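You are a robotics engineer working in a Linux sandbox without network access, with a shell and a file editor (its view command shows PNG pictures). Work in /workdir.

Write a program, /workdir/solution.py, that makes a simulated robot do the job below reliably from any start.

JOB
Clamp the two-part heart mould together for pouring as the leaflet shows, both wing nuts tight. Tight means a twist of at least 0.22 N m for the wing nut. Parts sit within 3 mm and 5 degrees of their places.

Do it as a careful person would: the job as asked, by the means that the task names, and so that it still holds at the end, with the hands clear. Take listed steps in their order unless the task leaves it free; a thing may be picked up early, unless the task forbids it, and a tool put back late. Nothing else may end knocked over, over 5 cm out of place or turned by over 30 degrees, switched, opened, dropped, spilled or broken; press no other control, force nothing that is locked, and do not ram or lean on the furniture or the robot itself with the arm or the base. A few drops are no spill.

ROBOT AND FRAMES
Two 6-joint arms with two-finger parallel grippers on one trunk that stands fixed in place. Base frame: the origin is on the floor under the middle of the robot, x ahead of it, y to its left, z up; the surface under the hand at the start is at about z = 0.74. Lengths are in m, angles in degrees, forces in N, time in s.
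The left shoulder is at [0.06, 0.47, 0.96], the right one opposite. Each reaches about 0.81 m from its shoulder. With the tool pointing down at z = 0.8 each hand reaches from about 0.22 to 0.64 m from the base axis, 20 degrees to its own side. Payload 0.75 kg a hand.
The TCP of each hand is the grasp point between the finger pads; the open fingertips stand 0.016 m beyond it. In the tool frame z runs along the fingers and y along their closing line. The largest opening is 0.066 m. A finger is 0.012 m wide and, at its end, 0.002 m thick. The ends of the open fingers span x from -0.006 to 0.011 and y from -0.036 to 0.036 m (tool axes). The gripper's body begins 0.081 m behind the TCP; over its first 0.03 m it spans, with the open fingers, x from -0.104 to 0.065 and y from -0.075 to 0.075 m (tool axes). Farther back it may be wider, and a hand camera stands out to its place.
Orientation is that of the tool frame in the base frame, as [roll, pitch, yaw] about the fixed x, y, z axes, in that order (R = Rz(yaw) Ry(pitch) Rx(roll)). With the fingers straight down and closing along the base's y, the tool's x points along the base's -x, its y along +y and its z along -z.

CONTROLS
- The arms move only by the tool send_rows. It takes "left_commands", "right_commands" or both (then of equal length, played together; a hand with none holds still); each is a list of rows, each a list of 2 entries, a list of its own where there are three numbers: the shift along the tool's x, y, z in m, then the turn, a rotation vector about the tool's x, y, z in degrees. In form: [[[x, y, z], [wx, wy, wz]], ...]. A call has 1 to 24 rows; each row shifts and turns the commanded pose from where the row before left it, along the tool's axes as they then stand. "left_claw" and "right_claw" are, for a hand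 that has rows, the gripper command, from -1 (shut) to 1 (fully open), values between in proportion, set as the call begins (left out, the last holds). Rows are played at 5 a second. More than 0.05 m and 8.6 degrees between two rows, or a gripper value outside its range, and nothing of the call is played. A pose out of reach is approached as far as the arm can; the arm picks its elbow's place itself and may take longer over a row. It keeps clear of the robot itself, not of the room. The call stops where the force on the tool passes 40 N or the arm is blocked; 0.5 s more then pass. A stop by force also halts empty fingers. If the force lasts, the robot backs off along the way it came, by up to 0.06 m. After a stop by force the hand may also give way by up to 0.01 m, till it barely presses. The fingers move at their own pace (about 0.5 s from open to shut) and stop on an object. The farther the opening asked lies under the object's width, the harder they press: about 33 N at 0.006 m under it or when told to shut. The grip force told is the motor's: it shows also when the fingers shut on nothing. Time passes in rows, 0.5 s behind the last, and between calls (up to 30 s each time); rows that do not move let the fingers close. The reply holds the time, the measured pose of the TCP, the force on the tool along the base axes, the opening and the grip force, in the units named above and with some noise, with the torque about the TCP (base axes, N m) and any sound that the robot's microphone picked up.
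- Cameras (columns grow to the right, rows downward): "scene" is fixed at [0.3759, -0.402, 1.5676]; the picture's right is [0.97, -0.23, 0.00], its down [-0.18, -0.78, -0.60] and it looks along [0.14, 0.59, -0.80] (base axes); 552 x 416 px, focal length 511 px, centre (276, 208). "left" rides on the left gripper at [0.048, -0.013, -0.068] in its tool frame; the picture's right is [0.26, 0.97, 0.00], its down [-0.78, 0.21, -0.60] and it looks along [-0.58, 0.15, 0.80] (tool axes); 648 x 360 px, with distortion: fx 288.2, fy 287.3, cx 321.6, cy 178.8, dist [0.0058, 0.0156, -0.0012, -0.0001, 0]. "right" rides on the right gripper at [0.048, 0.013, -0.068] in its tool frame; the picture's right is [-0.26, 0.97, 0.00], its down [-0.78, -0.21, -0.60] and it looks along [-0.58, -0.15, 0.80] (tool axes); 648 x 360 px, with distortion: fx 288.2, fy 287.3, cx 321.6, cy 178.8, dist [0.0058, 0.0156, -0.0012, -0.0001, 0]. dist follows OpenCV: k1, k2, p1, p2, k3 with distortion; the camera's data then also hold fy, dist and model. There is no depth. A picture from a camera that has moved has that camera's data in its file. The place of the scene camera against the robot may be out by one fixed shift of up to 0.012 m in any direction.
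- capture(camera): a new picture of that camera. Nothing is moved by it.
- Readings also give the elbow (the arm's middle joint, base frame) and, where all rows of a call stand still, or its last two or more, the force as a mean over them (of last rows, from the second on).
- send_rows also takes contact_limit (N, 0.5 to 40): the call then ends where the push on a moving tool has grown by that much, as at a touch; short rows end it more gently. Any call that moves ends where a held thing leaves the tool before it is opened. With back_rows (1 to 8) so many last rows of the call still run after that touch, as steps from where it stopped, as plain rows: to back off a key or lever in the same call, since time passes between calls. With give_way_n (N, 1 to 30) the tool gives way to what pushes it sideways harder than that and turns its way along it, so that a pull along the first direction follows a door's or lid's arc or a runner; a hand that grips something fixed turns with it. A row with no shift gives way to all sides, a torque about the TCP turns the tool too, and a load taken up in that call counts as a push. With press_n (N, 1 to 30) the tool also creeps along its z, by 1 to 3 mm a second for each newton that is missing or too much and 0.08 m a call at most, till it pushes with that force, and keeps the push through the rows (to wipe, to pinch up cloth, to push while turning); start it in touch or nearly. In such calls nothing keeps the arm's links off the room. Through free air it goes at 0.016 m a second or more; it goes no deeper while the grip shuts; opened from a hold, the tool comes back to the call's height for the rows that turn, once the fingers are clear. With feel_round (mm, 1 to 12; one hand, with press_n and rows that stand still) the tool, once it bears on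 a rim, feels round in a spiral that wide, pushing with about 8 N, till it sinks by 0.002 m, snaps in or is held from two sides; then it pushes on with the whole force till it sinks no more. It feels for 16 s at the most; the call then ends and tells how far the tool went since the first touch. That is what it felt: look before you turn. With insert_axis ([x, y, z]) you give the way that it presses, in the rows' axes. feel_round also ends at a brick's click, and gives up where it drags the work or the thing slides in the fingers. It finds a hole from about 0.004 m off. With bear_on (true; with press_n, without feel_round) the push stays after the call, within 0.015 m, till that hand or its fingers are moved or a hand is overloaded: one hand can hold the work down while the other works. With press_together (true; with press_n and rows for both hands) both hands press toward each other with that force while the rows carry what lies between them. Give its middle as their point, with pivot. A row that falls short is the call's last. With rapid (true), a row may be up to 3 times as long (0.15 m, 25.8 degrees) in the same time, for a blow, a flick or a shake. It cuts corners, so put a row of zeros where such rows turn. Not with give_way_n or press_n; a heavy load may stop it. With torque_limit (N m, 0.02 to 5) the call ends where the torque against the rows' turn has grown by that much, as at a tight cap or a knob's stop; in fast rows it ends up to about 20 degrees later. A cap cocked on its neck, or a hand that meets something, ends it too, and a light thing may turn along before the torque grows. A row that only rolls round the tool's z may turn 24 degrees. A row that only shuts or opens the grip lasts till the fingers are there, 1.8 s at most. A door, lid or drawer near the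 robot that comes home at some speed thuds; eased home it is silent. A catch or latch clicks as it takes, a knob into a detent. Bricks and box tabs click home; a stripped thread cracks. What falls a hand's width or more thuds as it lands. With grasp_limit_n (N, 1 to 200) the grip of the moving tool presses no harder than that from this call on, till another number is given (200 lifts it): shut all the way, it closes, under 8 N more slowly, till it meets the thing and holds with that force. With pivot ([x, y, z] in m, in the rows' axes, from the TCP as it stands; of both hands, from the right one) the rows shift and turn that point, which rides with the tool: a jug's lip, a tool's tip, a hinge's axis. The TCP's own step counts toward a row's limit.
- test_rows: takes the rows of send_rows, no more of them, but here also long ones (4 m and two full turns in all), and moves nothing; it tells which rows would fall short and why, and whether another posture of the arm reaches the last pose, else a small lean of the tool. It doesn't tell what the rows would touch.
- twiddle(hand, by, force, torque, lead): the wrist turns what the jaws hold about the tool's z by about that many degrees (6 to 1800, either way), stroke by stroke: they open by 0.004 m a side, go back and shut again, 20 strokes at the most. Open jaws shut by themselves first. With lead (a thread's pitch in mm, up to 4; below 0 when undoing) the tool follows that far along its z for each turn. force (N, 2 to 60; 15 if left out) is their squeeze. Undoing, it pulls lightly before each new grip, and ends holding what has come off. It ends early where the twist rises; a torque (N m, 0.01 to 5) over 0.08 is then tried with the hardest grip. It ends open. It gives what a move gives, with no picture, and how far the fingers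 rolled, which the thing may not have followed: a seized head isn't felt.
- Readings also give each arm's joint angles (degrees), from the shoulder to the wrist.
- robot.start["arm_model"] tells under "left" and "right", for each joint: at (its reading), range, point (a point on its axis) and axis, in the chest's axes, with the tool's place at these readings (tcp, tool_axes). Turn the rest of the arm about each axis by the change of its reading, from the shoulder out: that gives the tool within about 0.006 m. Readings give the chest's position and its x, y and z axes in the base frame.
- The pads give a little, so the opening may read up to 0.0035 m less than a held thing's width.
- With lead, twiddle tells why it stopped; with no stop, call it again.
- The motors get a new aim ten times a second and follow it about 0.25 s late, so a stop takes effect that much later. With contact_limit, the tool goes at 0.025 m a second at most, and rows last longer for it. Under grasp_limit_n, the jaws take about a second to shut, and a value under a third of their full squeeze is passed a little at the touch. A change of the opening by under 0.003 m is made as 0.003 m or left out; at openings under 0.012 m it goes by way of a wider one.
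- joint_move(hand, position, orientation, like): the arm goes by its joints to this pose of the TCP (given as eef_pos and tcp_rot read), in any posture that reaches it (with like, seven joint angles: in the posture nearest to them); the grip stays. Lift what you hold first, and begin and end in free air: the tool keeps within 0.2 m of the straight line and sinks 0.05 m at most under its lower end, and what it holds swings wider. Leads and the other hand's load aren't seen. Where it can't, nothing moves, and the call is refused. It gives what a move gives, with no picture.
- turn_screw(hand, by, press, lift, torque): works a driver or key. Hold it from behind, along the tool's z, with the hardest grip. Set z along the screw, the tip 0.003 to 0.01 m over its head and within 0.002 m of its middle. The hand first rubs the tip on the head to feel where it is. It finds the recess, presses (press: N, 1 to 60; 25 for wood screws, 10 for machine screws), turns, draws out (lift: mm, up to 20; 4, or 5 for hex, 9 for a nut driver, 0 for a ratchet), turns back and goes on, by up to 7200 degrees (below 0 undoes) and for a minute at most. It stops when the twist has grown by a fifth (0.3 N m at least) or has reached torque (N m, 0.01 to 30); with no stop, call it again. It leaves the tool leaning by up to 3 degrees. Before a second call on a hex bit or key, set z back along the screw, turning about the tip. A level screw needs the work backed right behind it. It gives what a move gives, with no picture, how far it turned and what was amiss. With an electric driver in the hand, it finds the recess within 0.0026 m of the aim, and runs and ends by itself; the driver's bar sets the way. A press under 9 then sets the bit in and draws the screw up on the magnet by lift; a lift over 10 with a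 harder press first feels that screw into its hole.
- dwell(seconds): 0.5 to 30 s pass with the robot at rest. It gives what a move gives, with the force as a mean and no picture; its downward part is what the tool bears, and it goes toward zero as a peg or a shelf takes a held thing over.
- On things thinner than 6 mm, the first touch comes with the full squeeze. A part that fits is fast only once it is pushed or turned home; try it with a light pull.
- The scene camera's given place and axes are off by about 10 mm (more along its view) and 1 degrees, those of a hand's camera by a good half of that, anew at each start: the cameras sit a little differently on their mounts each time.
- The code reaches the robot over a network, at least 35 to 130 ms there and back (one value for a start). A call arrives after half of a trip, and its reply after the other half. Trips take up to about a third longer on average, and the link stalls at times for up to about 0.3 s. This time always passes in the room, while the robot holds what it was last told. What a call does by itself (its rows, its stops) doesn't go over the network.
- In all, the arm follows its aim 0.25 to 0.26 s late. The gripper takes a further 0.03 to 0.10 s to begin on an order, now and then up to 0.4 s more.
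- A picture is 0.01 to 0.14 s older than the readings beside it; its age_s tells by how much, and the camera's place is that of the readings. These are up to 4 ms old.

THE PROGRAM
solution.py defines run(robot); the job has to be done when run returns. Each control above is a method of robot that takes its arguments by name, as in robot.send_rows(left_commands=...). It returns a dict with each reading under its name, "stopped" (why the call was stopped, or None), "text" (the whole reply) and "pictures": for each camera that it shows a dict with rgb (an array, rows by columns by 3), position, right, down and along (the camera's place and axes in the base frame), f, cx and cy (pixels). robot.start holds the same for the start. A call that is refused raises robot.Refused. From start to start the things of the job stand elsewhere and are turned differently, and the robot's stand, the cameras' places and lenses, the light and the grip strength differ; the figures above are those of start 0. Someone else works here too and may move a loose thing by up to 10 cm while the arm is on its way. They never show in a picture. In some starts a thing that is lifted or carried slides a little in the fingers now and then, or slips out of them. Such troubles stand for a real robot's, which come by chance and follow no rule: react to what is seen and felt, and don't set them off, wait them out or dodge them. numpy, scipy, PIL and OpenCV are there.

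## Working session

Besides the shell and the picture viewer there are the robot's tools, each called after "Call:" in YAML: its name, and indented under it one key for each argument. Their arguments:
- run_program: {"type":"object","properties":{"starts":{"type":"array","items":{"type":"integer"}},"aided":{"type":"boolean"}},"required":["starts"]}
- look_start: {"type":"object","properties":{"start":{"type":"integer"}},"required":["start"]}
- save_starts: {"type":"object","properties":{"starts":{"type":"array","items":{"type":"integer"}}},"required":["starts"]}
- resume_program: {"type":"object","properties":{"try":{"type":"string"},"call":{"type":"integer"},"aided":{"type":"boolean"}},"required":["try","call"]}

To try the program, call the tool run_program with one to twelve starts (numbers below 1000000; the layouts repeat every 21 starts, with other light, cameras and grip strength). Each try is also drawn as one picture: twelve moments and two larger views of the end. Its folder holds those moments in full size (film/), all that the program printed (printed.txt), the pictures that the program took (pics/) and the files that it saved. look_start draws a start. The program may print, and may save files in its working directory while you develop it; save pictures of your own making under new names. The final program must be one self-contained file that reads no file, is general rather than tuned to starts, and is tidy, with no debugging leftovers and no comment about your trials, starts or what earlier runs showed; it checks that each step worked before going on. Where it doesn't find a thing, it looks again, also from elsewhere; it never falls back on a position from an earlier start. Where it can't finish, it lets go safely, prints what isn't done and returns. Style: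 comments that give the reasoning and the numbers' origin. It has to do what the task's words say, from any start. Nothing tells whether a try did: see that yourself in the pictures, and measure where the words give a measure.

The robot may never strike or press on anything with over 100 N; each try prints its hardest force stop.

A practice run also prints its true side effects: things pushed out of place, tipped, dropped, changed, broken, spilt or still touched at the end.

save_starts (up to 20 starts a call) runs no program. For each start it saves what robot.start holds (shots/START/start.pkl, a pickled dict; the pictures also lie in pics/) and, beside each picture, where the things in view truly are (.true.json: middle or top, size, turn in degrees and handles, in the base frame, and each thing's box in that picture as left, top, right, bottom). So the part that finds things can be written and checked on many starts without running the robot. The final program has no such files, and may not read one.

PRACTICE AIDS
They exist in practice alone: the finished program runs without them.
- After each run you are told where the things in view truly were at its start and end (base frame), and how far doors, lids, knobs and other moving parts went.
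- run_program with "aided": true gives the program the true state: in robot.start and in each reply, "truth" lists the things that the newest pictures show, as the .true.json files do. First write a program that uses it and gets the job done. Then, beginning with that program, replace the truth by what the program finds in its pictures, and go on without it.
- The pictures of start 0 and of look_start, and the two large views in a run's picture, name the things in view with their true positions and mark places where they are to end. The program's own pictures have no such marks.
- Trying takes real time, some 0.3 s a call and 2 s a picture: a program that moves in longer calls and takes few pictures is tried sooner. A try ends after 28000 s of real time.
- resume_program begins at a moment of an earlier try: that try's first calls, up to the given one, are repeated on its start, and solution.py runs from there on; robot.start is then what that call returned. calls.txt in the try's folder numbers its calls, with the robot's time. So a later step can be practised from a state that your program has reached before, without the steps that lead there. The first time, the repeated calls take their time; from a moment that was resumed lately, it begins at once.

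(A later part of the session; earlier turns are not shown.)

```bash
cd /workdir/dev; cat src/g_job.py
```

```text
# ---------------------------------------------------------------- the job

ASTRIDE, CLEAR = 0.022, 0.052  # openings that pass round a nut's hub, and round its wings
IDLE = 43  # degrees that the fingers turn, from astride the wings, until their edges meet them
# The last joint trails its command by 7 degrees for each N m, which measures a twist better than the torque reading.
SNUG, TIGHT = 1.5, 3.0  # about 0.2 and 0.4 N m
# Fewest and most wriggles at a seat. Bar and funnel can stick a little short of it, too little to feel,
# but a funnel that is dragged far wedges itself in, and a pin swings round in the fingers.
WRIGGLES = dict(bar=(6, 14), funnel=(3, 5), pin=(0, 2))
# The leaflet's order: (what is done, the part, how far it is turned if it's a nut). The first nut waits just
# over the bar and both are made snug before either is tightened, so that the bar stays level.
STEPS = [("lay the pink half in the fence", "pink", {}), ("set the first pin", "pin 1", {}), ("set the second pin", "pin 2", {}),
         ("lay the blue half on", "blue", {}), ("lay the bar on", "bar", {}),
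         ("run the first nut down", "nut 1", dict(gap=0.6 * MM)), ("run the second nut down", "nut 2", dict(lag=SNUG)),
         ("tighten the first nut", "nut 1", dict(lag=TIGHT)), ("tighten the second nut", "nut 2", dict(lag=TIGHT)),
         ("set the funnel in", "funnel", {})]
DEAR = 30  # a route that costs more has the arm at the ends of its range
SIDE = dict(left=1, right=-1)
# x, y, z, yaw and pitch of the left hand for pictures of its half of the table. The right hand mirrors them.
SURVEY = [(0.26, 0.27, 1.0, -60, -10), (0.46, 0.26, 1.0, -60, -10), (0.36, 0.14, 1.0, 15, -10)]


class Unfinished(Exception):
    """The job can't be finished."""


class Job:
    def __init__(self, robot):
        self.world = World({h: shoulder_of(robot.start, h) for h in HANDS}, {h: mount_of(robot.start, h) for h in HANDS})
        self.arms = {hand: Arm(robot, self.world, hand) for hand in HANDS}
        self.parked, self.todo, self.route, self.surveyed = set(), list(STEPS), None, False

    # ------------------------------------------------------------ looking

    def park(self, hand):
        if hand not in self.parked:
            self.arms[hand].travel(pointing_down(0.27, 0.43 * SIDE[hand], 1.02, 0))
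            self.parked.add(hand)

    def use(self, hand):
        """One hand works at a time, while the other waits out of its way."""
        self.park(HANDS[hand == "left"])
        self.parked.discard(hand)
        return self.arms[hand]

    def viewpoint(self, place, distance, hands=HANDS, turned=0):
        """A hand and its pose for a picture of a place. `turned` picks another side to look from."""
        world, options = self.world, []
        relief, (yaw, slant) = Relief(world), rad(grid(np.arange(0, 360, 15), np.arange(18, 56, 9))).T
        for hand in hands:
            cameras = shift(*place) @ turn(2, yaw) @ turn(0, np.pi + slant) @ shift(z=-distance)
            tools = cameras @ inv(world.pose[hand + " camera"])
            cost = strain(world, hand, tools) + (lean(tools) / 40) ** 2 + ((deg(slant) - 25) / 20) ** 2
            cost += 2 * (turned > 0) * np.cos(yaw - 2.1 * turned) + 5 * (world.held(hand) is not None)
            cost[relief.gap_in_passing(tools, WIDEST, np.zeros((0, 3))) < 0.02] = np.inf
            options.append((cost.min(), hand, tools[cost.argmin()]))
        cost, hand, tool = min(options, key=lambda option: option[0])
        return (hand, tool) if np.isfinite(cost) else None

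    def look_from(self, hand, tool, survey=False):
        arm = self.use(hand)
        arm.travel(tool)
        if not self.world.held(hand):
            arm.grip(WIDEST)
        return arm.look(survey)

    def survey(self, needed):
        """Look the table over until these things are found: where one was last, from high up, then from close by.

        The first survey finds all parts and takes all the high views, to map what else stands about.
        """
        world = self.world

        def missing():
            return [name for name in (needed if self.surveyed else THINGS[:-1]) if not world.knows(name)]

        if self.surveyed and not missing():
            return
        views = [self.viewpoint([*T[:2, 3], TABLE + 0.02], 0.26) for name, T in world.last.items() if name not in world.pose]
        views += [(hand, pointing_down(x, y * SIDE[hand], z, yaw * SIDE[hand], pitch))
                  for hand in HANDS[::-1] for x, y, z, yaw, pitch in SURVEY]
        closer = (self.viewpoint([x, y, TABLE], 0.24, turned=turned)
                  for turned in (0, 1) for y in (-0.1, -0.28, 0.08, 0.26, -0.42, 0.42) for x in (0.62, 0.46, 0.3))
        for k, view in enumerate(itertools.chain(views, closer)):
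            if k == len(views) + 18:
                world.doubted.clear()
            if not missing() and (self.surveyed or k >= len(views)):
                break
            if view:
                with contextlib.suppress(Refusal):
                    self.look_from(*view, survey=True)
            if k == len(views) - 1:
                world.chart()
        world.chart()
        if missing():
            raise Unfinished("can't find " + ", ".join(missing()))
        self.surveyed = True

    def confirm(self, name):
        """Look at a thing from up to three sides. Where none shows it, it counts as lost."""
        place = apply(self.world.where(name), shape_of(name).middle[None])[0]
        for turned in range(3):
            view = self.viewpoint(place, 0.15 + shape_of(name).radius, turned=turned)
            if view and name in self.look_from(*view):
                return
            if not self.world.knows(name):
                break
        self.world.doubt(name)
        raise Trouble(f"{name} is not where it was")

    # ------------------------------------------------------------ picking and placing

    def place_of(self, name):
        return self.world.where(SEATS[name].host) @ SEATS[name].pose

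    def placed(self, name):
        """Within 2.5 mm and 3 degrees of its place, which leaves a margin to the 3 mm and 5 degrees allowed."""
        if not self.world.knows(name) or self.world.parent[name] != SEATS[name].host:
            return False
        off = inv(SEATS[name].pose) @ self.world.pose[name]
        askew = off[2, 2] if kind_of(name) in ROUND + ("nut",) else min(off[2, 2], abs(off[0, 0]))
        if name in NUTS:  # the thread will right a loose nut, and holds one that is lower
            return off[2, 3] < -0.002 or np.linalg.norm(off[:2, 3]) < 0.002 and off[2, 3] < 0.0025 and askew > np.cos(rad(9))
        return np.linalg.norm(off[:2, 3]) < 0.0025 and -0.0035 < off[2, 3] < 0.0015 and askew > np.cos(rad(3))

    def approach(self, arm, route):
        """Bring the hand to 30 mm from its grasp, with two looks on the way. Gives the grasp's pose by those."""
        name = route.name
        planned = goal = route.pose() @ route.grasp
        arm.grip(route.opening)
        for back in (0.075, 0.03):
            arm.travel(goal @ shift(z=-back))
            if name not in arm.look():
                self.world.shunned.append((arm.hand, arm.q))
                raise Trouble(f"{name} does not show")
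            goal = route.pose() @ route.grasp
            if np.linalg.norm(difference(goal, planned) * [1, 1, 1, 0.08, 0.08, 0.08]) > 0.018:
                raise Trouble(f"{name} has moved")
        return goal

    def drag(self, arm, route):
        goal = self.approach(arm, route)
        arm.advance(raised(goal, 0.007), PADS, DOWN, 0.012, 0.003)
        arm.align(goal, PADS, DOWN, 0.0015)
        arm.advance(raised(goal, -0.005), PADS, DOWN, 0.004, nudges=0)
        start = raised(goal, arm.miss(goal, PADS)[2] - 0.003)  # the soft joints turn these 3 mm into some 3 N
        for share in np.linspace(0.2, 1, 5):
            arm.goto(arm.joints(shift(*route.pull * share) @ start))
            note("  drag", arm.miss(shift(*route.pull * share) @ goal, PADS)[:3] / MM, arm.reply[arm.hand + "_contact_force"])  #D
        arm.withdraw(-DOWN, [0.008, 0.04])
        self.world.put(route.name, None, route.end, 4 * SHOVED)
        arm.grip(WIDEST)
        arm.look()
        self.confirm(route.name)

    def take(self, arm, route):
        world, name = self.world, route.name
        world.pose[name] = world.pose[name] @ inv(route.pose()) @ route.best_turn(route.pose(), route.grasp)[0]
        goal = self.approach(arm, route)
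        way, small = goal[:3, 2], route.kind in ("pin", "nut", "funnel")
        arm.advance(goal @ shift(z=-0.016), PADS, way, 0.02, 0.003)
        arm.align(goal, PADS, way, 0.0012 if small else 0.002)
        arm.advance(goal, PADS, way, 0.006)
        arm.align(goal, PADS, way, 0.0009 if small else 0.002)
        arm.grip(0)
        low, high = route.grip.width
        note("width", arm.width)  #D
        route.origin = world.where(name)
        if low < arm.width < high:
            world.clamp(name, arm.hand)
        elif route.rough and 0.008 < arm.width < WIDEST - 0.001:
            world.attach(name, arm.hand)
            world.loosen(name, ASKEW)
        else:
            world.loosen(name, SHOVED)
            world.shunned.append((arm.hand, arm.q))
            self.let_go(arm, route.opening)
            raise Trouble(f"missed {name}")
        route.width = arm.width
        arm.withdraw(-DOWN, [0.003, 0.016, 0.04] if route.kind == "pin" else [0.004, 0.035])

    def let_go(self, arm, opening):
        arm.grip(opening)
        arm.withdraw(-arm.tool[:3, 2], [0.004, 0.025, 0.06])

    def inspect(self, arm, route):
        """A picture tells how the part sits in the fingers now, and where its place is."""
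        shifted = abs(arm.width - route.width) > 0.0025
        if shifted:
            route.width, route.rough = arm.width, True
            self.world.loosen(route.name, 4 * ASKEW)
        arm.look()
        if shifted:
            raise Trouble(f"{route.name} has shifted in the fingers")

    def set_down(self, arm, route, pose, rest):
        """Leave a part on the table, for a better grip or for the other hand."""
        world, name = self.world, route.name
        arm.travel(raised(pose @ inv(world.pose[name]), 0.035))
        self.inspect(arm, route)
        goal, point = pose @ inv(world.pose[name]), world.pose[name][:3, 3]
        arm.advance(raised(goal, 0.008), point, DOWN, 0.015, 0.003)
        arm.advance(goal, point, DOWN, 0.004, 0.001 if name in NUTS else 0.0005, nudges=name not in NUTS)  # a push would flip a nut out
        world.put(name, None, shift(*np.r_[arm.miss(goal, point)[:2], 0]) @ rest, SHOVED / 4)
        self.let_go(arm, route.opening)
        if name not in arm.look() and world.knows(name):  # it has come to rest in another way
            world.forget(name)

    def insert(self, arm, route, pose):
        world, name, seat = self.world, route.name, SEATS[route.name]
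        turned = seat.pose @ inv(route.goals[0]) @ pose
        underside = np.outer([-1, 1], [seat.length, 0, 0])
        # The funnel has to pass the bar's hole and then the blue half's, which may lie 2 mm apart.
        aside = middle = (world.where("blue") - world.where("bar"))[:2, 3] / 3 if name == "funnel" else np.zeros(2)

        def target():
            if not world.knows(seat.host):
                raise Trouble(f"{seat.host} is not where it was")
            return shift(*aside) @ world.where(seat.host) @ turned @ inv(world.pose[name]), world.pose[name][:3, 3]

        arm.travel(raised(target()[0], max(seat.entry, STUD_TOP * MM + TABLE - pose[2, 3] if seat.length else 0) + 0.025))
        self.inspect(arm, route)
        for attempt in range(4):
            if attempt and route.kind not in ("pin", "nut"):  # the others hide their places, so they are tried to each side
                aside = middle + turn(2, 2.1 * attempt + route.tries)[:2, 0] * (0.002 if seat.length else 0.001)
            goal, point = target()
            arm.advance(raised(goal, seat.entry + 0.009), point, DOWN, 0.02, 0.003)
            self.inspect(arm, route)
            goal, point = target()
            arm.advance(raised(goal, seat.entry + 0.003), point, DOWN, 0.004, 0.0015)
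            arm.align(goal, point, DOWN, 0.0007, seat.length)
            left = arm.settle(goal, point, seat.length, min(0.65 * seat.entry, 0.0033), *WRIGGLES.get(route.kind, (0, 14)))
            if name in NUTS and abs(arm.width - route.width) > 0.0025:  # its stud has twisted it round, and holds it now
                break
            # A long part that lands on one end turns in the fingers, so the tool's height alone may deceive.
            self.inspect(arm, route)
            goal, point = target()
            proud = apply(inv(self.place_of(name)) @ world.where(name), underside)[:, 2].max()
            note("left", round(left / MM, 1), "proud", round(proud / MM, 1))  #D
            if proud < min(0.82 * seat.entry, 0.0042):  # a seated part reads 0 to 3 mm high while the arm presses on it
                break
            arm.withdraw(-DOWN, [0.003, seat.entry + 0.016 - arm.miss(goal, point)[2]])
        else:
            route.tries += seat.length > 0  # a slab hides its place, so it is set down to have a look at that
            raise Trouble(f"{name} does not go in")
        # Counting a nut's turns tells its height better than pictures do, so they aren't let change it.
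        unsure = spread([seat.play, seat.play, dict(bar=1.5, funnel=2, nut=0).get(route.kind, 0.2)], [0.4, 0.4, 12 if name in NUTS else 0.5])
        world.put(name, seat.host, turned if name in NUTS else seat.pose, unsure)
        self.let_go(arm, route.opening)
        if name not in arm.look() or name == "funnel":  # its height only shows from a second side
            self.confirm(name)
        note("placed?", name, self.placed(name), untwist(inv(seat.pose) @ world.pose[name]) / [MM, MM, MM, *rad([1, 1, 1])])  #D

    def plan(self, name):
        """A route for a part. Where no grasp gets at it, a neighbour is put aside, or else the part is dragged."""
        world = self.world
        route, outline = Route(world, name, self.place_of(name)), apply(world.where(name), bulk(kind_of(name)))
        for other in SEATS if np.isinf(route.cost) else ():
            if other != name and world.knows(other) and world.parent[other] is None:
                apart = np.linalg.norm((apply(world.where(other), bulk(kind_of(other)))[:, None] - outline)[..., :2], axis=2).min()
                if apart < 0.022 and (aside := Route(world, other, world.where(other))).cost < DEAR:
                    return aside
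        if route.cost > DEAR and (route.kind in HOOKS or world.parent[name] is None):
            route.plan_drag()
        return route

    def pick(self, name):
        self.route = route = self.plan(name)
        name = self.world.watched = route.name
        note("route", name, route.hand, round(route.cost, 1), route.rough, (route.grasp[:3, 3] / MM).round(), lean(route.grasp).round())  #D
        if not np.isfinite(route.cost):
            self.world.doubt(name)
            raise Trouble(f"{name} is out of reach")
        arm = self.use(route.hand)
        if SEATS[name].length and route.direct:
            # A slab in the hand hides its place, so the empty hand looks at it first, from the posture it will have there.
            arm.travel(raised(route.best_turn(route.goals, route.grasp)[0] @ route.grasp, 0.085))
            arm.look()
        if route.pull is None:
            self.take(arm, route)
            self.inspect(arm, route)
        else:
            self.drag(arm, route)

    def carrying(self):
        return self.route is not None and self.world.held(self.route.hand) is not None

    def put(self, aside=False):
        """Take the part in the hand to its seat, or a step on the way there. After two failures it gets a new grip."""
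        route, arm = self.route, self.use(self.route.hand)
        self.world.watched = route.name
        if route.tries and self.world.knows(SEATS[route.name].host):
            route.lead_to(self.place_of(route.name))
        route.tries += 1
        pose, rest = route.destination(aside or route.tries > 2)
        note("destination", pose[:3, 3].round(3), rest is None)  #D
        if rest is None:
            self.insert(arm, route, pose)
        else:
            self.set_down(arm, route, pose, rest)

    # ------------------------------------------------------------ turning the nuts

    def station(self, name):
        """The hand that turns a nut, and its pose on the base for a seated nut, with the last joint at zero.

        That joint's axis runs through the middle of the wings, and the fingertips stay 7 mm over
        the bar, or more where the hand has to lean for the reach.
        """
        world, options = self.world, []
        side, slant = rad(grid(np.arange(0, 360, 15), np.arange(0, 21, 2))).T
        tools = self.place_of(name) @ shift(z=10 * MM) @ turn(2, side) @ turn(1, np.pi - slant) @ shift(z=-(6 + 12 * np.sin(slant)) * MM)
        for hand in HANDS:
            unrolled = tools @ turn(2, -world.joints_for(hand, tools)[0][:, 5])
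            cost = strain(world, hand, unrolled) + (deg(slant) / 8) ** 2 + 0.5 * (hand in self.parked)
            options.append((cost.min(), hand, inv(world.where("base")) @ unrolled[cost.argmin()]))
        cost, hand, station = min(options, key=lambda option: option[0])
        note("station", name, hand, round(cost, 1), lean(station).round())  #D
        if not np.isfinite(cost):
            raise Unfinished(f"{name} can't be reached on its stud")
        return hand, station

    def screw(self, name, gap=-np.inf, lag=SNUG):
        """Run a nut down until it is `gap` over the bar or resists with that `lag` of the last joint.

        The fingers don't grip it, as the hand can't keep to its axis: astride the hub, they push
        the wings round with their edges, half a turn at a stroke.
        """
        world, (hand, station) = self.world, self.station(name)
        arm, mould = self.use(hand), world.where("base")[:2, 3]

        def astride(least=-165):
            """The nut's height over the bar, and the last joint's angle and the hand's pose astride its wings."""
            height, wings = world.pose[name][2, 3] - BAR_TOP, (inv(station) @ world.pose[name])[:2, 0]
            start = (deg(np.arctan2(wings[1], wings[0])) - least) % 180 + least
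            return height, start, world.where("base") @ raised(station, 0.7 * height) @ turn(2, rad(start))

        def look():
            shown = name in arm.look()
            if not self.placed(name) or np.linalg.norm(world.where("base")[:2, 3] - mould) > 0.012:
                raise Trouble(f"{name} has moved")
            return shown

        arm.grip(CLEAR)
        arm.travel(astride()[2] @ shift(z=-0.04))
        if not look():
            raise Trouble(f"{name} does not show")
        goal = astride()[2]
        arm.advance(goal, np.zeros(3), goal[:3, 2], 0.012, 0.002)
        # While the hand rolls, the other joints creep to the middle of their friction bands. The trim learns where that is.
        trim, rolled, unseen = rad([0, 0.12, 0.1, 0, 0, 0]), False, 0
        for _ in range(40):
            q = arm.joints(astride()[2])
            if not rolled:
                arm.goto(q)
            command = q + arm.band(q)[0] + trim
            arm.aim(command)
            trim[:5] = np.clip(trim + 0.3 * rolled * (q - arm.q), -rad(0.6), rad(0.6))[:5]
            unseen = 0 if look() else unseen + 1
            height, start, goal = astride(deg(arm.q[5]) - 90)
            miss = arm.miss(goal, np.zeros(3))
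            astray = max(np.linalg.norm(miss[:3]) / 0.003, np.linalg.norm(miss[3:]) / rad(20))
            note("stroke", round(start), "gap", round(height / MM, 2), miss[:3] / MM, round(astray, 1), unseen)  #D
            if unseen > 3 or astray > 2 and not rolled:
                raise Trouble(f"the fingers aren't astride {name}")
            if astray > 1 and rolled:
                rolled = False
                continue
            way = min((height - gap) / PITCH * 360, 180, 165 - IDLE - start)
            if way < 40:
                break
            resists, rolled = self.stroke(arm, command, start + IDLE, start + IDLE + way, lag, height < 0.0015), True
            turned = max(deg(arm.q[5]) - start - IDLE, 0)
            world.pose[name] = raised(world.pose[name], -min(PITCH * turned / 360, height + 0.3 * MM)) @ turn(2, -rad(turned))
            world.loosen(name, SPUN / 16)
            if not np.allclose(arm.command[:5], command[:5]) or resists:  # a stop has cleared the command
                arm.aim(np.r_[command[:5], arm.q[5] - rad(10)])
            if resists and height < 0.003:
                break
            if resists:
                raise Trouble(f"{name} binds on its way down")
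            arm.grip(CLEAR)
        else:
            raise Trouble(f"{name} does not go down")
        self.let_go(arm, CLEAR)

    def stroke(self, arm, command, touch, end, lag, slowly):
        """One push of the wings, between two angles of the last joint. Gives whether they came to resist with that lag."""
        # A stop acts 0.25 s late and the twist grows by 0.014 N m a degree, so a nut near its seat is turned slowly.
        ends = [touch - 15, *np.arange(touch + 85, end, 100), end] if slowly else [end]
        for k, angle in enumerate(ends):
            ran = arm.roll(angle - deg(arm.command[5]), ASTRIDE, 5 if k else 23, torque_limit=0.2)
            note("  rolled", ran, deg(arm.q[5]).round(1), deg(arm.command[5] - arm.q[5]).round(1), arm.width, arm.reply[arm.hand + "_ft_torque"])  #D
            if not ran:
                break
        if ran or "left the tool" in arm.reply["stopped"]:  # that stop comes from a wing sliding off a finger
            return False
        angle, trails = deg(arm.q[5]), [0]
        for _ in range(50):
            if angle > 164 or np.less(trails, 1.1).sum() > 4:
                break
            if arm.aim(np.r_[command[:5], rad(angle + 5)]):
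                angle += 5
                trails.append(angle - deg(arm.q[5]))
                note("  step", round(angle), round(trails[-1], 1), arm.width, arm.reply[arm.hand + "_ft_torque"])  #D
            # The nut sticks and slips, so the last two steps count together.
            if np.mean(trails[-2:]) > lag or trails[-1] > 1.5 * lag:
                return True
        return False

    # ------------------------------------------------------------ the steps

    def due(self, name):
        """The part to work on for a step: an earlier one that has come out, if nothing covers it yet."""
        top = max([seat.layer for other, seat in SEATS.items() if self.placed(other)], default=0)
        return next(other for other, seat in SEATS.items() if other == name or seat.layer >= top and not self.placed(other))

    def recover(self, name):
        """Get the working hand clear, and find out where the part and the mould are now."""
        for hand in set(HANDS) - self.parked:
            arm = self.arms[hand]
            if self.world.held(hand):
                arm.withdraw(-DOWN, [0.004, 0.03])
            else:  # the fingers may still pinch what has slipped out of them
                self.let_go(arm, max(arm.width, 0.024))
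        if self.world.on_stud(name):  # the count of its turns may be out
            self.world.loosen(name, spread([0, 0, 1.5], 0))
        for thing in (name, self.world.stack()[-1]):
            if self.world.knows(thing) and not self.carrying():
                self.confirm(thing)

    def step(self, name, **turning):
        """Fit a part, and turn it if it's a nut. After any trouble, look again and go on from what shows."""
        part, shaken = name, False
        for _ in range(18):
            try:
                if shaken:
                    self.recover(part)
                self.survey(["base"])
                part = self.world.watched = self.due(name)
                self.survey([SEATS[part].host, part])
                if self.placed(part) and not self.carrying():
                    return turning and self.screw(name, **turning)
                if not self.carrying():
                    self.pick(part)
                if self.carrying():
                    self.put(aside=self.route.name != part)
                shaken = False
            except Trouble as trouble:
                note("TROUBLE", trouble)  #D
                shaken = True
        raise Unfinished(f"{name} can't be fitted")

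    def assemble(self):
        while self.todo:
            label, name, turning = self.todo[0]
            checkpoint(self, label)  #D
            self.step(name, **turning)
            del self.todo[0]

    def leave(self):
        """Set down what a hand still holds, and take both hands clear of the work."""
        for attempt in range(6):
            try:
                if self.carrying() and attempt < 3:
                    self.put(aside=True)
                elif self.carrying():  # no free spot is within reach, so it goes straight down onto what is there
                    arm, name = self.arms[self.route.hand], self.route.name
                    arm.advance(raised(arm.tool, TABLE - arm.tool[2, 3]), PADS, DOWN, 0.004, nudges=0)
                    self.world.forget(name)
                    self.let_go(arm, WIDEST)
                for hand in HANDS:
                    self.park(hand)
                return
            except Trouble as trouble:
                print(f"While clearing the hands: {trouble}.")


def run(robot):
    job = Job(robot)
    try:
        job.assemble()
        print("The mould is clamped, both nuts are tight and the funnel is in.")
    except Unfinished as reason:
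        print(f"Stopped: {reason}. Not done: {', '.join(label for label, *_ in job.todo)}.")
    finally:
        job.leave()
```

```bash
cd /workdir/dev; cat src/f_arm.py src/e_plan.py
```

```text
# ---------------------------------------------------------------- moving an arm

class Trouble(Exception):
    """A step did not work out. The job looks again and tries it anew."""


class Refusal(Trouble):
    """The robot would not make a move."""


DOWN = np.array([0, 0, -1.0])


def tool_reading(reply, hand):
    return frame(reply[hand + "_eef_pos"], Rotation.from_euler("xyz", reply[hand + "_tcp_rot"], degrees=True).as_matrix())


def camera_reading(data):
    return frame(data["position"], Rotation.from_matrix(np.c_[data["right"], data["down"], data["along"]]).as_matrix())


def shoulder_of(start, hand):
    return shift(*np.round(np.add(start["arm_model"][hand]["point"][1], start["chest position"]), 3))


def mount_of(start, hand):
    return inv(tool_reading(start, hand)) @ camera_reading(start["pictures"][hand])


def across(way, length):
    """Weights for the errors that count on a line of approach. A turn about it counts at a lever of `length`."""
    weights = np.zeros((6, 6))
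    weights[:3, :3], weights[3:, 3:] = np.eye(3) - np.outer(way, way), length * np.outer(way, way) + 0.005 * np.eye(3)
    return weights


class Arm:
    """Drives one arm by its joints, with the sag and the friction of each joint allowed for."""

    def __init__(self, robot, world, hand):
        self.robot, self.world, self.hand = robot, world, hand
        self.shoulder, self.mount = shoulder_of(robot.start, hand), mount_of(robot.start, hand)
        self.mirror = np.array([-1, 1, 1, -1, 1, -1] if hand == "left" else [1] * 6)  # how the readings count each joint
        self.read(robot.start)
        self.command = self.q

    @property
    def q(self):
        return self.world.q[self.hand]

    @property
    def tool(self):
        return self.world.where(self.hand)

    @property
    def width(self):
        return self.world.opening[self.hand]

    def band(self, q):
        return friction_band(q, 0.2 * (self.world.held(self.hand) in SOFT))

    def locate(self, tool):
        """The pose readings are finer than those of the joints, so the joint angles are taken from them."""
        q = inverse(inv(self.shoulder) @ tool)[0]
        if self.reply[self.hand + "_joint angles"][5] < 0:
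            q = q * [1, 1, 1, 1, -1, 1] - np.pi * np.sign(q) * [0, 0, 0, 1, 0, 1]
        self.world.moved(self.hand, q)

    def read(self, reply):
        self.reply = reply
        self.locate(tool_reading(reply, self.hand))
        self.world.opening[self.hand] = reply[self.hand + "_grip_width"]

    def call(self, control, **arguments):
        """Gives whether the call ran to its end."""
        try:
            self.read(getattr(self.robot, control)(**arguments))
        except self.robot.Refused as refusal:
            note("REFUSED", refusal, deg(self.q), arguments)  #D
            raise Refusal(f"{control} was refused: {refusal}") from refusal
        stopped, held = self.reply["stopped"], self.world.held(self.hand)
        if stopped:
            note("STOP", stopped)  #D
            self.command = self.q
        if held and self.width < 0.002:
            self.world.forget(held)
            raise Trouble(f"{held} slipped out")
        if stopped and (held or "passed its limit" in stopped):
            raise Trouble(stopped)
        return not stopped

    def aim(self, command, parts=2):
        """A long move that the robot refuses may still be possible in parts."""
        T, like = self.shoulder @ forward(command), np.insert(deg(command) * self.mirror, 2, 0)
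        before, self.command = self.command, command
        try:
            return self.call("joint_move", hand=self.hand, position=T[:3, 3].tolist(), like=like.tolist(),
                             orientation=Rotation.from_matrix(T[:3, :3]).as_euler("xyz", degrees=True).tolist())
        except Refusal:
            self.command = before
            if parts == 0:
                self.world.shunned += [(self.hand, command)] * 3
                raise
            self.aim((before + command) / 2, parts - 1)
            return self.aim(command, parts - 1)

    def roll(self, angle, opening, pace=23, **limits):
        """Set the fingers, then turn the last joint alone by so many degrees, `pace` of them in a row."""
        count = min(int(np.ceil(abs(angle) / pace)), 21)
        rows = [[[0, 0, 0], [0, 0, 0]]] * 3 + [[[0, 0, 0], [0, 0, angle / max(count, 1)]]] * count
        self.command = self.command + rad([0, 0, 0, 0, 0, angle])
        claw = float(np.clip(2 * opening / WIDEST - 1, -1, 1))
        return self.call("send_rows", **{self.hand + "_commands": rows, self.hand + "_claw": claw}, **limits)

    def grip(self, opening):
        if abs(self.width - opening) > 0.002:
            self.roll(0, opening)

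    def look(self, survey=False):
        """Gives the names of the things that a new picture shows."""
        self.call("dwell", seconds=0.5)  # the soft joints settle only after a move has returned
        data = self.robot.capture(camera=self.hand)["pictures"][self.hand]
        self.locate(camera_reading(data) @ inv(self.mount))
        return self.world.see(self.hand, data, survey)

    def goto(self, q):
        """A joint that is to move is sent to the edge of its friction band, the others keep their strain."""
        middle, half = self.band(q)
        way, strained = q - self.q, np.clip(self.command - self.q - middle, -half, half)
        return self.aim(q + middle + np.where(np.abs(way) > rad(0.04), np.sign(way) * half, strained))

    def joints(self, tool):
        """Joint angles for a pose in free air, drawn toward the shoulder and kept within the joints' ranges."""
        toward = np.r_[self.shoulder[:2, 3] - tool[:2, 3], 0]
        q, reach = self.world.joints_for(self.hand, shift(*np.outer(toward / np.linalg.norm(toward), np.arange(0, 0.2, 0.002))) @ tool)
        q = q[np.argmax((reach < 0.599) & (q[:, 1] < rad(68.5)))]
        return np.clip(q, rad([-170, -100, 5, -170, 3, -171]), rad([170, 68.5, 172, 170, 123, 171]))

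    def travel(self, goal):
        """Go to a pose by the lowest way that clears everything, since a slip from low down does no harm."""
        relief, name = Relief(self.world), self.world.held(self.hand)
        load = apply(self.world.pose[name], bulk(kind_of(name))) if name else np.zeros((0, 3))
        ways, start, end = [], self.q, self.joints(goal)
        for up, down in sorted(itertools.product([0, 0.03, 0.06, 0.1, 0.15, 0.22], repeat=2), key=sum):
            way = [start] + [self.joints(raised(T, dz)) for T, dz in ((self.tool, up), (goal, down)) if dz] + [end]
            legs = [relief.gap_in_passing(self.world.tool_at(self.hand, np.linspace(a, b, 25)), self.width, load)
                    for a, b in zip(way, way[1:])]
            gap = legs[1 if up else 0].min()
            if not up and not down and np.abs(end - start).max() < rad(12):  # a short step needs no more room than its ends have
                gap += max(0, 0.015 - min(legs[0][0], legs[0][-1]))
            ways.append((min(gap, 0.012), way))
            if gap >= 0.012:
                break
        gap, way = max(ways, key=lambda w: w[0])
        note("travel", len(way) - 1, round(gap, 3))  #D
        for q in way[1:]:
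            self.goto(q)

    def withdraw(self, way, distances):
        """Move along a straight line. A short first step takes up the joints' slack, which would bend the line."""
        start = self.tool
        for distance in distances:
            self.goto(self.joints(shift(*way * distance) @ start))

    def miss(self, goal, point, q=None):
        """Shift of a point of the tool from where the goal has it, and the tool's turn from the goal's."""
        return difference(self.world.tool_at(self.hand, self.q if q is None else q) @ shift(*point), goal @ shift(*point))

    def solve(self, goal, point, joints, weights):
        """The joint angles that come nearest to the goal when only some joints move."""
        q = self.q.copy()
        for _ in range(3):
            error = weights @ self.miss(goal, point, q)
            J = np.array([weights @ self.miss(goal, point, q + 1e-5 * np.eye(6)[j]) - error for j in joints]).T / 1e-5
            q[joints] -= np.linalg.lstsq(J, error, rcond=None)[0]
        return q

    def steer(self, goal, point):
        """The waist sticks and slips by a millimetre, so the wrist makes up for its small errors."""
        q = self.joints(goal)
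        if abs(q[0] - self.q[0]) < rad(0.22) and np.abs(q - self.q).max() < rad(5):
            q = np.clip(self.solve(goal, point, [1, 2, 3, 4, 5], np.diag([1, 1, 1, 0.02, 0.02, 0.02])), q - rad(3), q + rad(3))
        self.goto(q)

    def align(self, goal, point, way, tolerance, length=0.0):
        """Bring a point of the tool onto its line of approach. The wrist's joints have the finest steps."""
        weights = across(way, length)
        trace = []  #D
        for _ in range(6):
            miss = self.miss(goal, point)
            error = np.linalg.norm(weights @ miss)
            trace.append(round(error / MM, 1))  #D
            if error < tolerance:
                break
            if error > 0.003 or np.linalg.norm(miss[3:]) > rad(2):
                self.steer(shift(*way * (miss[:3] @ way)) @ goal, point)
            else:
                self.aim(self.command + self.solve(goal, point, [3, 4, 5], weights) - self.q)
        note("  align", trace)  #D

    def advance(self, goal, point, way, step, within=0.001, nudges=1):
        """Close in on a pose along a line, in measured steps. Gives the distance left where something stops the tool.

        Sent far beyond an obstacle, the soft wrist would give way sideways. So a stalled arm is only
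        nudged down, by about 2 N.
        """
        stalls, left = 0, -self.miss(goal, point)[:3] @ way
        trace = []  #D
        while left > within and stalls <= nudges:
            if stalls:
                self.aim(self.command + rad([0, 0.22, 0.12, 0, 0, 0]))
            else:
                self.steer(shift(*way * min(step - left, 0)) @ goal, point)
            before, left = left, -self.miss(goal, point)[:3] @ way
            stalls = stalls + 1 if before - left < 0.0006 else 0
            trace.append(tuple((self.miss(goal, point)[:3] / MM).round(1).tolist()))  #D
        note("  advance", trace)  #D
        return left

    def settle(self, goal, point, length, within, least, most):
        """Lower a part until it bears. Where that is on a rim, the wrist drags it to and fro until it drops in."""
        def sink(aside):
            return self.advance(shift(*aside, -0.0035) @ goal, point, DOWN, 0.003, nudges=0) - 0.0035

        left, drag, k = sink([0, 0]), 0.001, 0
        while k < least or left > within and k < most:
            k += 1
            # Steps by the golden angle cross the middle each time, and cover a disc of 2 mm radius evenly.
            aside, start = 0.00055 * np.sqrt(k) * np.array([np.cos(2.4 * k), np.sin(2.4 * k)]), self.miss(goal, point)[:2]
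            way, spin = aside - start, 0.001 * np.sin(1.5 * k) / length if length else 0
            pulled = np.r_[aside + drag * way / np.linalg.norm(way), 0, 0, 0, spin]
            q = self.solve(nudged(goal @ shift(*point), pulled) @ shift(*-point), point, [3, 4, 5], across(DOWN, length))
            middle, half = self.band(q)
            self.aim(np.r_[self.command[:3] + rad([0, 0.015, 0]), (q + middle + np.sign(q - self.q) * half)[3:]])
            miss, before = self.miss(goal, point), left
            # The wrist yields about 1 mm to a newton, so it has to aim beyond the spot by as much as the rim drags.
            left, drag = miss[2], np.clip(drag + 0.6 * (aside - miss[:2]) @ way / np.linalg.norm(way), 0, 0.0035)
            note("  feel", aside / MM, miss[:3] / MM, round(drag / MM, 1))  #D
            if before - left > 0.001:
                left = sink(miss[:2])
        if k:  # take the wrist's strain off the part
            self.aim(np.r_[self.command[:3], (self.q + self.band(self.q)[0])[3:]])
        return left


# ---------------------------------------------------------------- room for the hand

WIDEST = 0.066


def finger_points(opening):
    """Points all over both fingers, in the tool's frame."""
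    points = []
    for z in (16.5, 11, 5, -2, -10, -19, -29, -40, -52, -65):
        back, front = np.interp(z, [-60, -39.5, 16.5], [-28, -22, -1.8]), np.interp(z, [-50, -24.5, 16.5], [22, 16.3, 8.2])
        outer = np.interp(z, [-70, -24.5, 16.5], [42, 19.7, 2])
        points.append(grid(np.linspace(back, front, 3), np.linspace(0, outer, 2 if z > -15 else 3), [z]))
    return np.vstack([finger(np.vstack(points), side, opening) for side in (-1, 1)]) * MM


# The gripper's rail, the box on one side of it, the camera on the other, and the wrist.
BODY = np.vstack([grid([-28, 0, 28], np.linspace(-75, 75, 8), [-78]),
                  grid([-104, -84, -64, -44], [-24, 0, 24], [-81]), grid([-104], [-24, 0, 24], [-105, -130]),
                  grid([40, 64], [-28, -10, 10, 28], [-56]), grid([66], [-28, 0, 28], [-80, -105]),
                  grid([-45, 0, 45], [-45, 0, 45], [-140, -200])]) * MM


class Relief:
    """Height map of all that stands on the table, but for one thing and what the hands hold."""

    def __init__(self, world, without=None):
        heights = world.clutter.copy()
        for name in world.things():
            if name != without and world.parent[name] not in HANDS:
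                for V, _ in shape_of(name).pieces:
                    points, mask = apply(world.where(name), V), np.zeros(MAP_SIZE, np.float32)
                    cells = np.round((points[:, :2] - MAP_CORNER) / CELL).astype(np.int32)[:, ::-1]
                    cv2.fillConvexPoly(mask, cv2.convexHull(cells), points[:, 2].max() - TABLE)
                    heights = np.maximum(heights, mask)
        # Widened, so that nothing slips between the points that stand for the hand.
        self.near, self.wide = (TABLE + cv2.dilate(heights, cv2.getStructuringElement(cv2.MORPH_ELLIPSE, (k, k))) for k in (5, 15))

    @staticmethod
    def above(heights, poses, points):
        """How far the lowest of the points stays over the map, for each pose."""
        points = apply(poses, points)
        i, j = (np.clip(((points[..., k] - MAP_CORNER[k]) / CELL + 0.5).astype(int), 0, MAP_SIZE[k] - 1) for k in (0, 1))
        return (points[..., 2] - heights[i, j]).min(-1)

    def gap(self, tools, opening):
        """Room under a hand at work: the fingers may come close, the body keeps 8 mm more."""
        return np.minimum(self.above(self.near, tools, finger_points(opening)), self.above(self.wide, tools, BODY) - 0.008)

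    def gap_in_passing(self, tools, opening, load):
        return self.above(self.wide, tools, np.vstack([finger_points(opening), BODY, load]))


def bulk(kind):
    """Points on the box round a part, no more than 15 mm apart."""
    low, high = SHAPES[kind].corners.min(0), SHAPES[kind].corners.max(0)
    return grid(*[np.linspace(a, b, int((b - a) / 0.015) + 2) for a, b in zip(low, high)])
< truncated lines 304-337 >
...----------------------------------------------------- grasps

def grasp(point, angle, depth, flip):
    """Tool pose in a part's frame, closing along its y, with `point` `depth` mm behind the fingertips.

    The tool leans `angle` degrees from the part's z, and `flip` chooses the camera's side.
    """
    return shift(*np.array(point) * MM) @ turn(1, np.pi + rad(angle)) @ turn(2, np.pi * flip) @ shift(-PADS[0], 0, (depth - 16.5) * MM)


def flat_grasps(lowest, offsets=(0,)):
    """Across a slab's width, the lower corner of the fingertips `lowest` mm over its underside."""
    return [(grasp((x, 0, lowest + 5 * abs(np.sin(rad(a)))), a, 0, 0), abs(x) / 25)
            for x in offsets for a in range(-50, 51, 5)]


def askew(point, swivel, cant, angle):
    """A grasp that is turned by `swivel` about the vertical and tipped by `cant` toward one finger.

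    The lower corner of the higher fingertip is level with `point`.
    """
    drop = 5 * abs(np.sin(rad(angle))) - 30 * abs(np.sin(rad(cant)))
    return shift(*np.array(point) * MM) @ shift(z=drop * MM) @ turn(2, rad(swivel)) @ turn(0, rad(cant)) @ grasp((0, 0, 0), angle, 0, 0)


def rough_flat_grasps(offsets, heights, swivels):
    return [(askew((x, 0, z), swivel, cant, angle), (swivel / 14) ** 2 + (cant / 8) ** 2 + (x / offsets[-1]) ** 2 + (z - heights[0]) / 8)
            for x, z, swivel, cant, angle in grid(np.r_[offsets, -np.array(offsets[1:])], heights, np.r_[swivels, -np.array(swivels[1:])],
                                                  [0, -6, 6, -12, 12], [0, -15, 15, -30, 30, -36, 36, -40, 40, -44, 44, -48, 48])]


class Grip:
    """How a kind of part is taken: the opening before, the width read when it is held, and the grasps with their costs.

    Rough grasps are off centre or askew. They reach farther, but only serve to fetch a part nearer.
    """

    def __init__(self, opening, width, symmetries, grasps, rough=()):
        self.opening, self.width, self.symmetries = opening, width, np.array(symmetries)
        self.grasps, self.costs = (np.array(column) for column in zip(*grasps))
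        self.rough, self.rough_costs = (np.array(column) for column in zip(*(rough or grasps)))


EITHER_WAY, SPINS = [np.eye(4), HALF_TURN], turn(2, rad(np.arange(0, 360, 10)))
GRIPS = {
    # The fingertips stay over the fence, over the pink half and over the blue half, which is wider than the bar.
    "pink": Grip(WIDEST, (0.051, 0.057), EITHER_WAY, flat_grasps(7), rough_flat_grasps([0, 15, 30], [4, 9, 14], [0, 7, 14, 20])),
    "blue": Grip(WIDEST, (0.051, 0.057), EITHER_WAY, flat_grasps(6), rough_flat_grasps([0, 15, 30], [4, 8.5, 13], [0, 7, 14, 20])),
    "bar": Grip(0.058, (0.040, 0.045), EITHER_WAY, flat_grasps(1.8, (0, -20, 20, -40, 40)),
                rough_flat_grasps([0, 30, 55, 76], [-1, 1.8, 3.5], [0, 10, 20, 28])),
    # A standing pin is taken near its top. A lying one leaves room only for the very tips.
    "pin": Grip(0.024, (0.003, 0.0065), [*SPINS, *(SPINS @ shift(z=34 * MM) @ turn(0, np.pi))],
                [(grasp((0, 0, 28.5), a, 5.5, f), 0) for a in range(0, 56, 5) for f in (0, 1)]
                + [(grasp((-2.4, 0, 25), a, -5 * np.cos(rad(a)) / np.sin(rad(a)), f), 2) for a in (50, 55, 60, 90) for f in (0, 1)]),
    # A nut is taken by its wing tips, from any side: that lets it be stood up. Rough grasps of a lying
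    # nut may span from one tip to the hub's foot. End on is the last resort, as a finger can wedge between the wings.
    "nut": Grip(0.054, (0.0345, 0.040), EITHER_WAY,
                [(turn(2, np.pi / 2) @ grasp((0, 0, 15), a, d, f), c) for a in range(0, 181, 5) for f in (0, 1) for d, c in [(5.5, 0), (4, 1)]],
                [(turn(0, -np.pi / 2) @ askew((-side * x, -z, -6.9), 90 + side * swivel, 0, angle), cost)
                 for side in (-1, 1) for angle in range(-45, 46, 5)
                 for swivel, x, z, cost in [(12, 0, 14, 0.5), (24, 0, 13, 2), (43, 4.3, 10.3, 1), (78, 0, 8, 12), (90, 0, 8, 12)]]
                + [(turn(2, np.pi / 2) @ grasp((0, 0, 13), a, 2.5, f), 1) for a in range(65, 171, 5) for f in (0, 1)]),
    "funnel": Grip(WIDEST, (0.044, 0.050), SPINS, [(grasp((0, 0, 45), a, 8, f), 0) for a in range(0, 66, 5) for f in (0, 1)])}

# How a part may be set down on the way: (tilt when let go, tilt it comes to rest in, cost of the detour).
# A nut let go up to some 45 degrees off upright falls onto its foot, which spares the hand that much lean.
DETOURS = dict(pink=[(0, 0, 3)], blue=[(0, 0, 3)], bar=[(0, 0, 4)], pin=[(0, 0, 7), (90, 90, 6)],
               nut=[(0, 0, 3), (18, 0, 3.3), (33, 0, 4.5), (90, 90, 4), (117, 117, 6)], funnel=[(0, 0, 6), (65, 65, 8)])


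# Where fingertips can drag a slab (mm from its middle): in a heart, in a hole, or on the bar where its rest bears it.
HOOKS = dict(pink=[-PIN_HOLE, PIN_HOLE], blue=[-PIN_HOLE, 0, PIN_HOLE], bar=[-45, 45])


def dragged(pose, lever, pull, gyration):
    """Where a sliding slab ends up when a point at `lever` from its middle is pulled along."""
    for _ in range(8):
        aside = np.array([-lever[1], lever[0]])
        step = np.linalg.solve(np.eye(2) + np.outer(aside, aside) / gyration**2, pull / 8)
        spin = aside @ step / gyration**2
        pose, lever = nudged(pose, np.r_[step, 0, 0, 0, spin]), turn(2, spin)[:2, :2] @ lever
    return pose


class Route:
    """The cheapest way to get a thing to a goal pose, with either hand and as many new grips as it takes."""

    def __init__(self, world, name, goal):
        self.world, self.name, self.kind, self.grip = world, name, kind_of(name), GRIPS[kind_of(name)]
        self.lead_to(goal)
        self.origin, self.tries = world.where(name), 0
        self.rough, self.opening, grasps = False, self.grip.opening, self.grip.grasps
        taking = self.costs(self.pose())[0] + np.tile(self.grip.costs, 2)
        total = direct = taking + self.at_goal()
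        if total.min() > 4.5:  # below that no detour can be cheaper
            total = taking + self.with_detours()
        if total.min() > 14:
            fetching = self.costs(self.pose(), grasps=self.grip.rough, opening=WIDEST)[0] + np.tile(self.grip.rough_costs, 2)
            fetching += 5 + min([onward.min() for *_, onward in self.stops], default=np.inf)
            if fetching.min() < total.min():
                total, grasps, self.rough, self.opening = fetching, self.grip.rough, True, WIDEST
        self.cost, self.hand, self.grasp = total.min(), HANDS[total.argmin() // len(grasps)], grasps[total.argmin() % len(grasps)]
        self.direct, self.pull = self.cost >= direct.min(), None

    def pulls(self, hand):
        """Points to set shut fingertips on, each with the moves from there: (pull, where that leaves the thing)."""
        T, shape = self.pose(), shape_of(self.name)
        homeward = np.arctan2(*(self.world.pose[hand + " shoulder"] - T)[1::-1, 3])
        for x in HOOKS.get(self.kind, ()):  # a slab is pressed on, and drawn toward the shoulder
            pulls = [length * turn(2, angle)[:3, 0] for angle, length in grid(homeward + rad([0, -30, 30]), [0.028, 0.04])]
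            yield (T @ [x * MM, 0, shape.corners[:, 2].max(), 1])[:3], [
                (pull, dragged(T, T[:2, 0] * x * MM, pull[:2], 0.55 * shape.radius)) for pull in pulls]
        corners, middle = apply(T, shape.corners), apply(T, shape.middle[None])[0]
        for way in turn(2, rad(np.arange(0, 360, 30)))[:, :3, 0] if self.kind not in HOOKS else ():  # a small part is pushed along
            point = middle + way * (((corners - middle) @ way).min() - 0.011)
            yield np.r_[point[:2], corners[:, 2].min()], [((length + 0.018) * way, shift(*length * way) @ T) for length in (0.025, 0.04)]

    def plan_drag(self):
        """Shut fingertips reach farther than a grasp, and into narrower places. They move a thing to where it can be taken."""
        world, whole, drags = self.world, Relief(self.world), []
        T, box, heights = self.pose(), bulk(self.kind), self.relief.wide if self.kind in HOOKS else self.relief.near
        dip = apply(T, box)[:, 2].min() - apply(T, shape_of(self.name).corners)[:, 2].min()  # of a tilted part's box, under the part
        tips = np.array([turn(2, rad(yaw)) @ grasp((0, 0, 5 * np.sin(rad(a))), a, 0, flip)
                         for yaw, a, flip in grid(np.arange(0, 360, 10), np.arange(0, 51, 5), [0, 1])])
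        for hand in HANDS:
            for point, moves in self.pulls(hand):
                tools = shift(*point) @ tips
                pressing = effort(world, whole, hand, raised(tools, MM), 0)
                for pull, end in moves if np.isfinite(pressing.min()) else ():
                    costs = pressing + sum(0.15 * effort(world, self.relief, hand, raised(shift(*pull / k) @ tools, MM), 0) for k in (1, 2))
                    if np.isfinite(costs.min()) and self.relief.above(heights, end, box) > dip - 1.5 * MM:
                        taking = self.costs(end, grasps=self.grip.rough, opening=WIDEST)[0] + np.tile(self.grip.rough_costs, 2)
                        # Where one pull doesn't bring it within reach, another will follow.
                        further = 25 + 50 * np.linalg.norm((end - world.pose[hand + " shoulder"])[:2, 3])
                        drags.append((costs.min() + min(taking.min(), further) + 40 * np.linalg.norm(pull),
                                      hand, inv(T) @ tools[costs.argmin()], pull, end))
        if drags:
            self.cost, self.hand, self.grasp, self.pull, self.end = min(drags, key=lambda drag: drag[0])
            self.direct, self.opening = False, 0

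    def pose(self):
        """The pose that grasps refer to. A lying nut that has rolled onto one wing is taken as if it lay level."""
        T = self.world.where(self.name)
        if self.kind == "nut" and abs(T[2, 2]) < 0.8:
            return T @ turn(2, -np.arctan(T[2, 0] / T[2, 1]))
        return T

    def lead_to(self, goal):
        self.goals = goal @ (SPINS[:18] if self.kind == "nut" else np.eye(4)[None])  # a nut fits at any turn
        self.relief, self.stops = Relief(self.world, self.name), []

    def at_goal(self):
        return self.costs(np.eye(4), self.goals).min(0) + np.tile(self.awkward(self.grip.grasps), 2)

    def awkward(self, grasps):
        """Lean counts twice where the part has to fit. And a pin that leans toward the camera hides its own tip."""
        return (lean(grasps) / 25) ** 2 + 14 * (self.kind == "pin") * (grasps[..., 2, 0] > 0.16)

    def costs(self, pose, spots=np.eye(4)[None], grasps=None, hands=HANDS, opening=None):
        """Cost of each hand and grasp (columns) at the thing in a pose, carried over to each spot (rows)."""
        grasps, opening = self.grip.grasps if grasps is None else grasps, opening or self.grip.opening
        tools = pose @ self.grip.symmetries[:, None] @ grasps
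        turns, which = np.nonzero(lean(tools) < 58)
        lowest = apply(spots[0] @ tools[turns, which], np.vstack([finger_points(opening), BODY]))[..., 2].min(-1)
        turns, which = turns[lowest > TABLE - 0.2 * MM], which[lowest > TABLE - 0.2 * MM]
        tools = (spots[:, None] @ tools[turns, which]).reshape(-1, 4, 4)
        out = np.full((len(hands), len(grasps), len(spots)), np.inf)
        for h, hand in enumerate(hands):
            np.minimum.at(out[h], which, effort(self.world, self.relief, hand, tools, opening).reshape(len(spots), -1).T)
        return out.reshape(-1, len(spots)).T

    def with_detours(self):
        """Cost to the goal from each hand and grasp, by value iteration over the free spots of the table."""
        tables = []
        for dropped, rested, cost in DETOURS[self.kind]:
            yaws = [0] if rested == 0 and self.kind in ROUND else np.arange(0, 360 if dropped else 180, 20)
            step = 0.03 if self.kind == "bar" else 0.045  # there are few places for the long bar
            x, y, yaw = grid(np.arange(0.24, 0.58, step), np.arange(-0.405, 0.41, step), rad(yaws)).T
            spots, put, get = on_table(x, y, yaw), resting(self.kind, dropped), resting(self.kind, rested)
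            points = apply(get, bulk(self.kind))
            spots = spots[self.relief.above(self.relief.wide, spots, points * [1.05, 1.15, 0]) > -MM]
            if len(spots):
                taking = self.costs(get, spots)
                # A small part may tumble as it is let go, so it gets more room where there is some.
                around = np.vstack([ring(r, 0) for r in (45, 60, 75)]) * MM
                cost += 1.2 * (self.kind not in HOOKS) * (self.relief.above(self.relief.wide, spots, around) < -MM)
                tables.append((spots, put, get, taking if dropped == rested else self.costs(put, spots), taking, cost))
        ahead = direct = self.at_goal()
        for _ in range(4):
            self.stops = [(spots, put, get, cost + (taking + np.tile(self.grip.costs, 2) + ahead).min(1))
                          for spots, put, get, _, taking, cost in tables]
            ahead = np.min([direct] + [(table[3] + stop[3][:, None]).min(0) for table, stop in zip(tables, self.stops)], 0)
        return ahead

    def best_turn(self, poses, grasp):
        """Of all poses that look like these, the one that suits the hand best with this grasp, and its cost."""
        poses = (poses[..., None, :, :] @ self.grip.symmetries).reshape(-1, 4, 4)
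        costs = effort(self.world, self.relief, self.hand, poses @ grasp, self.opening)
        return poses[costs.argmin()], costs.min()

    def destination(self, aside):
        """Where to take the thing as it now sits in the hand: (pose, pose it will come to rest in, or None at the goal)."""
        held, here = inv(self.world.pose[self.name]), self.world.where(self.name)[:2, 3]
        pose, cost = self.best_turn(raised(self.goals, 0.002), held)  # a grip that is this much too deep does no harm
        cost += np.inf if self.rough or aside else self.awkward(held)
        if not self.stops and cost > 12:
            self.with_detours()
        options = [(cost, raised(pose, -0.002), None)]
        for spots, put, get, onward in self.stops:
            # Where the fingertips stand out under the part, it is let go that much over the table.
            over = MM - min(0, apply(put @ self.grip.symmetries @ held, finger_points(self.opening))[..., 2].min(1).max())
            if over < 0.014:
                costs = self.costs(raised(put, over), spots, held[None], [self.hand], self.opening)[:, 0] + onward + (over / 0.004) ** 2
                k = (costs + np.linalg.norm(spots[:, :2, 3] - here, axis=1)).argmin()
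                pose = self.best_turn(raised(spots[k] @ put, over), held)[0]
                options.append((costs[k], raised(pose, -MM), spots[k] @ get @ inv(raised(spots[k] @ put, over)) @ pose))
        cost, pose, rest = min(options, key=lambda option: option[0])
        return (pose, rest) if np.isfinite(cost) else (self.origin, self.origin)
```

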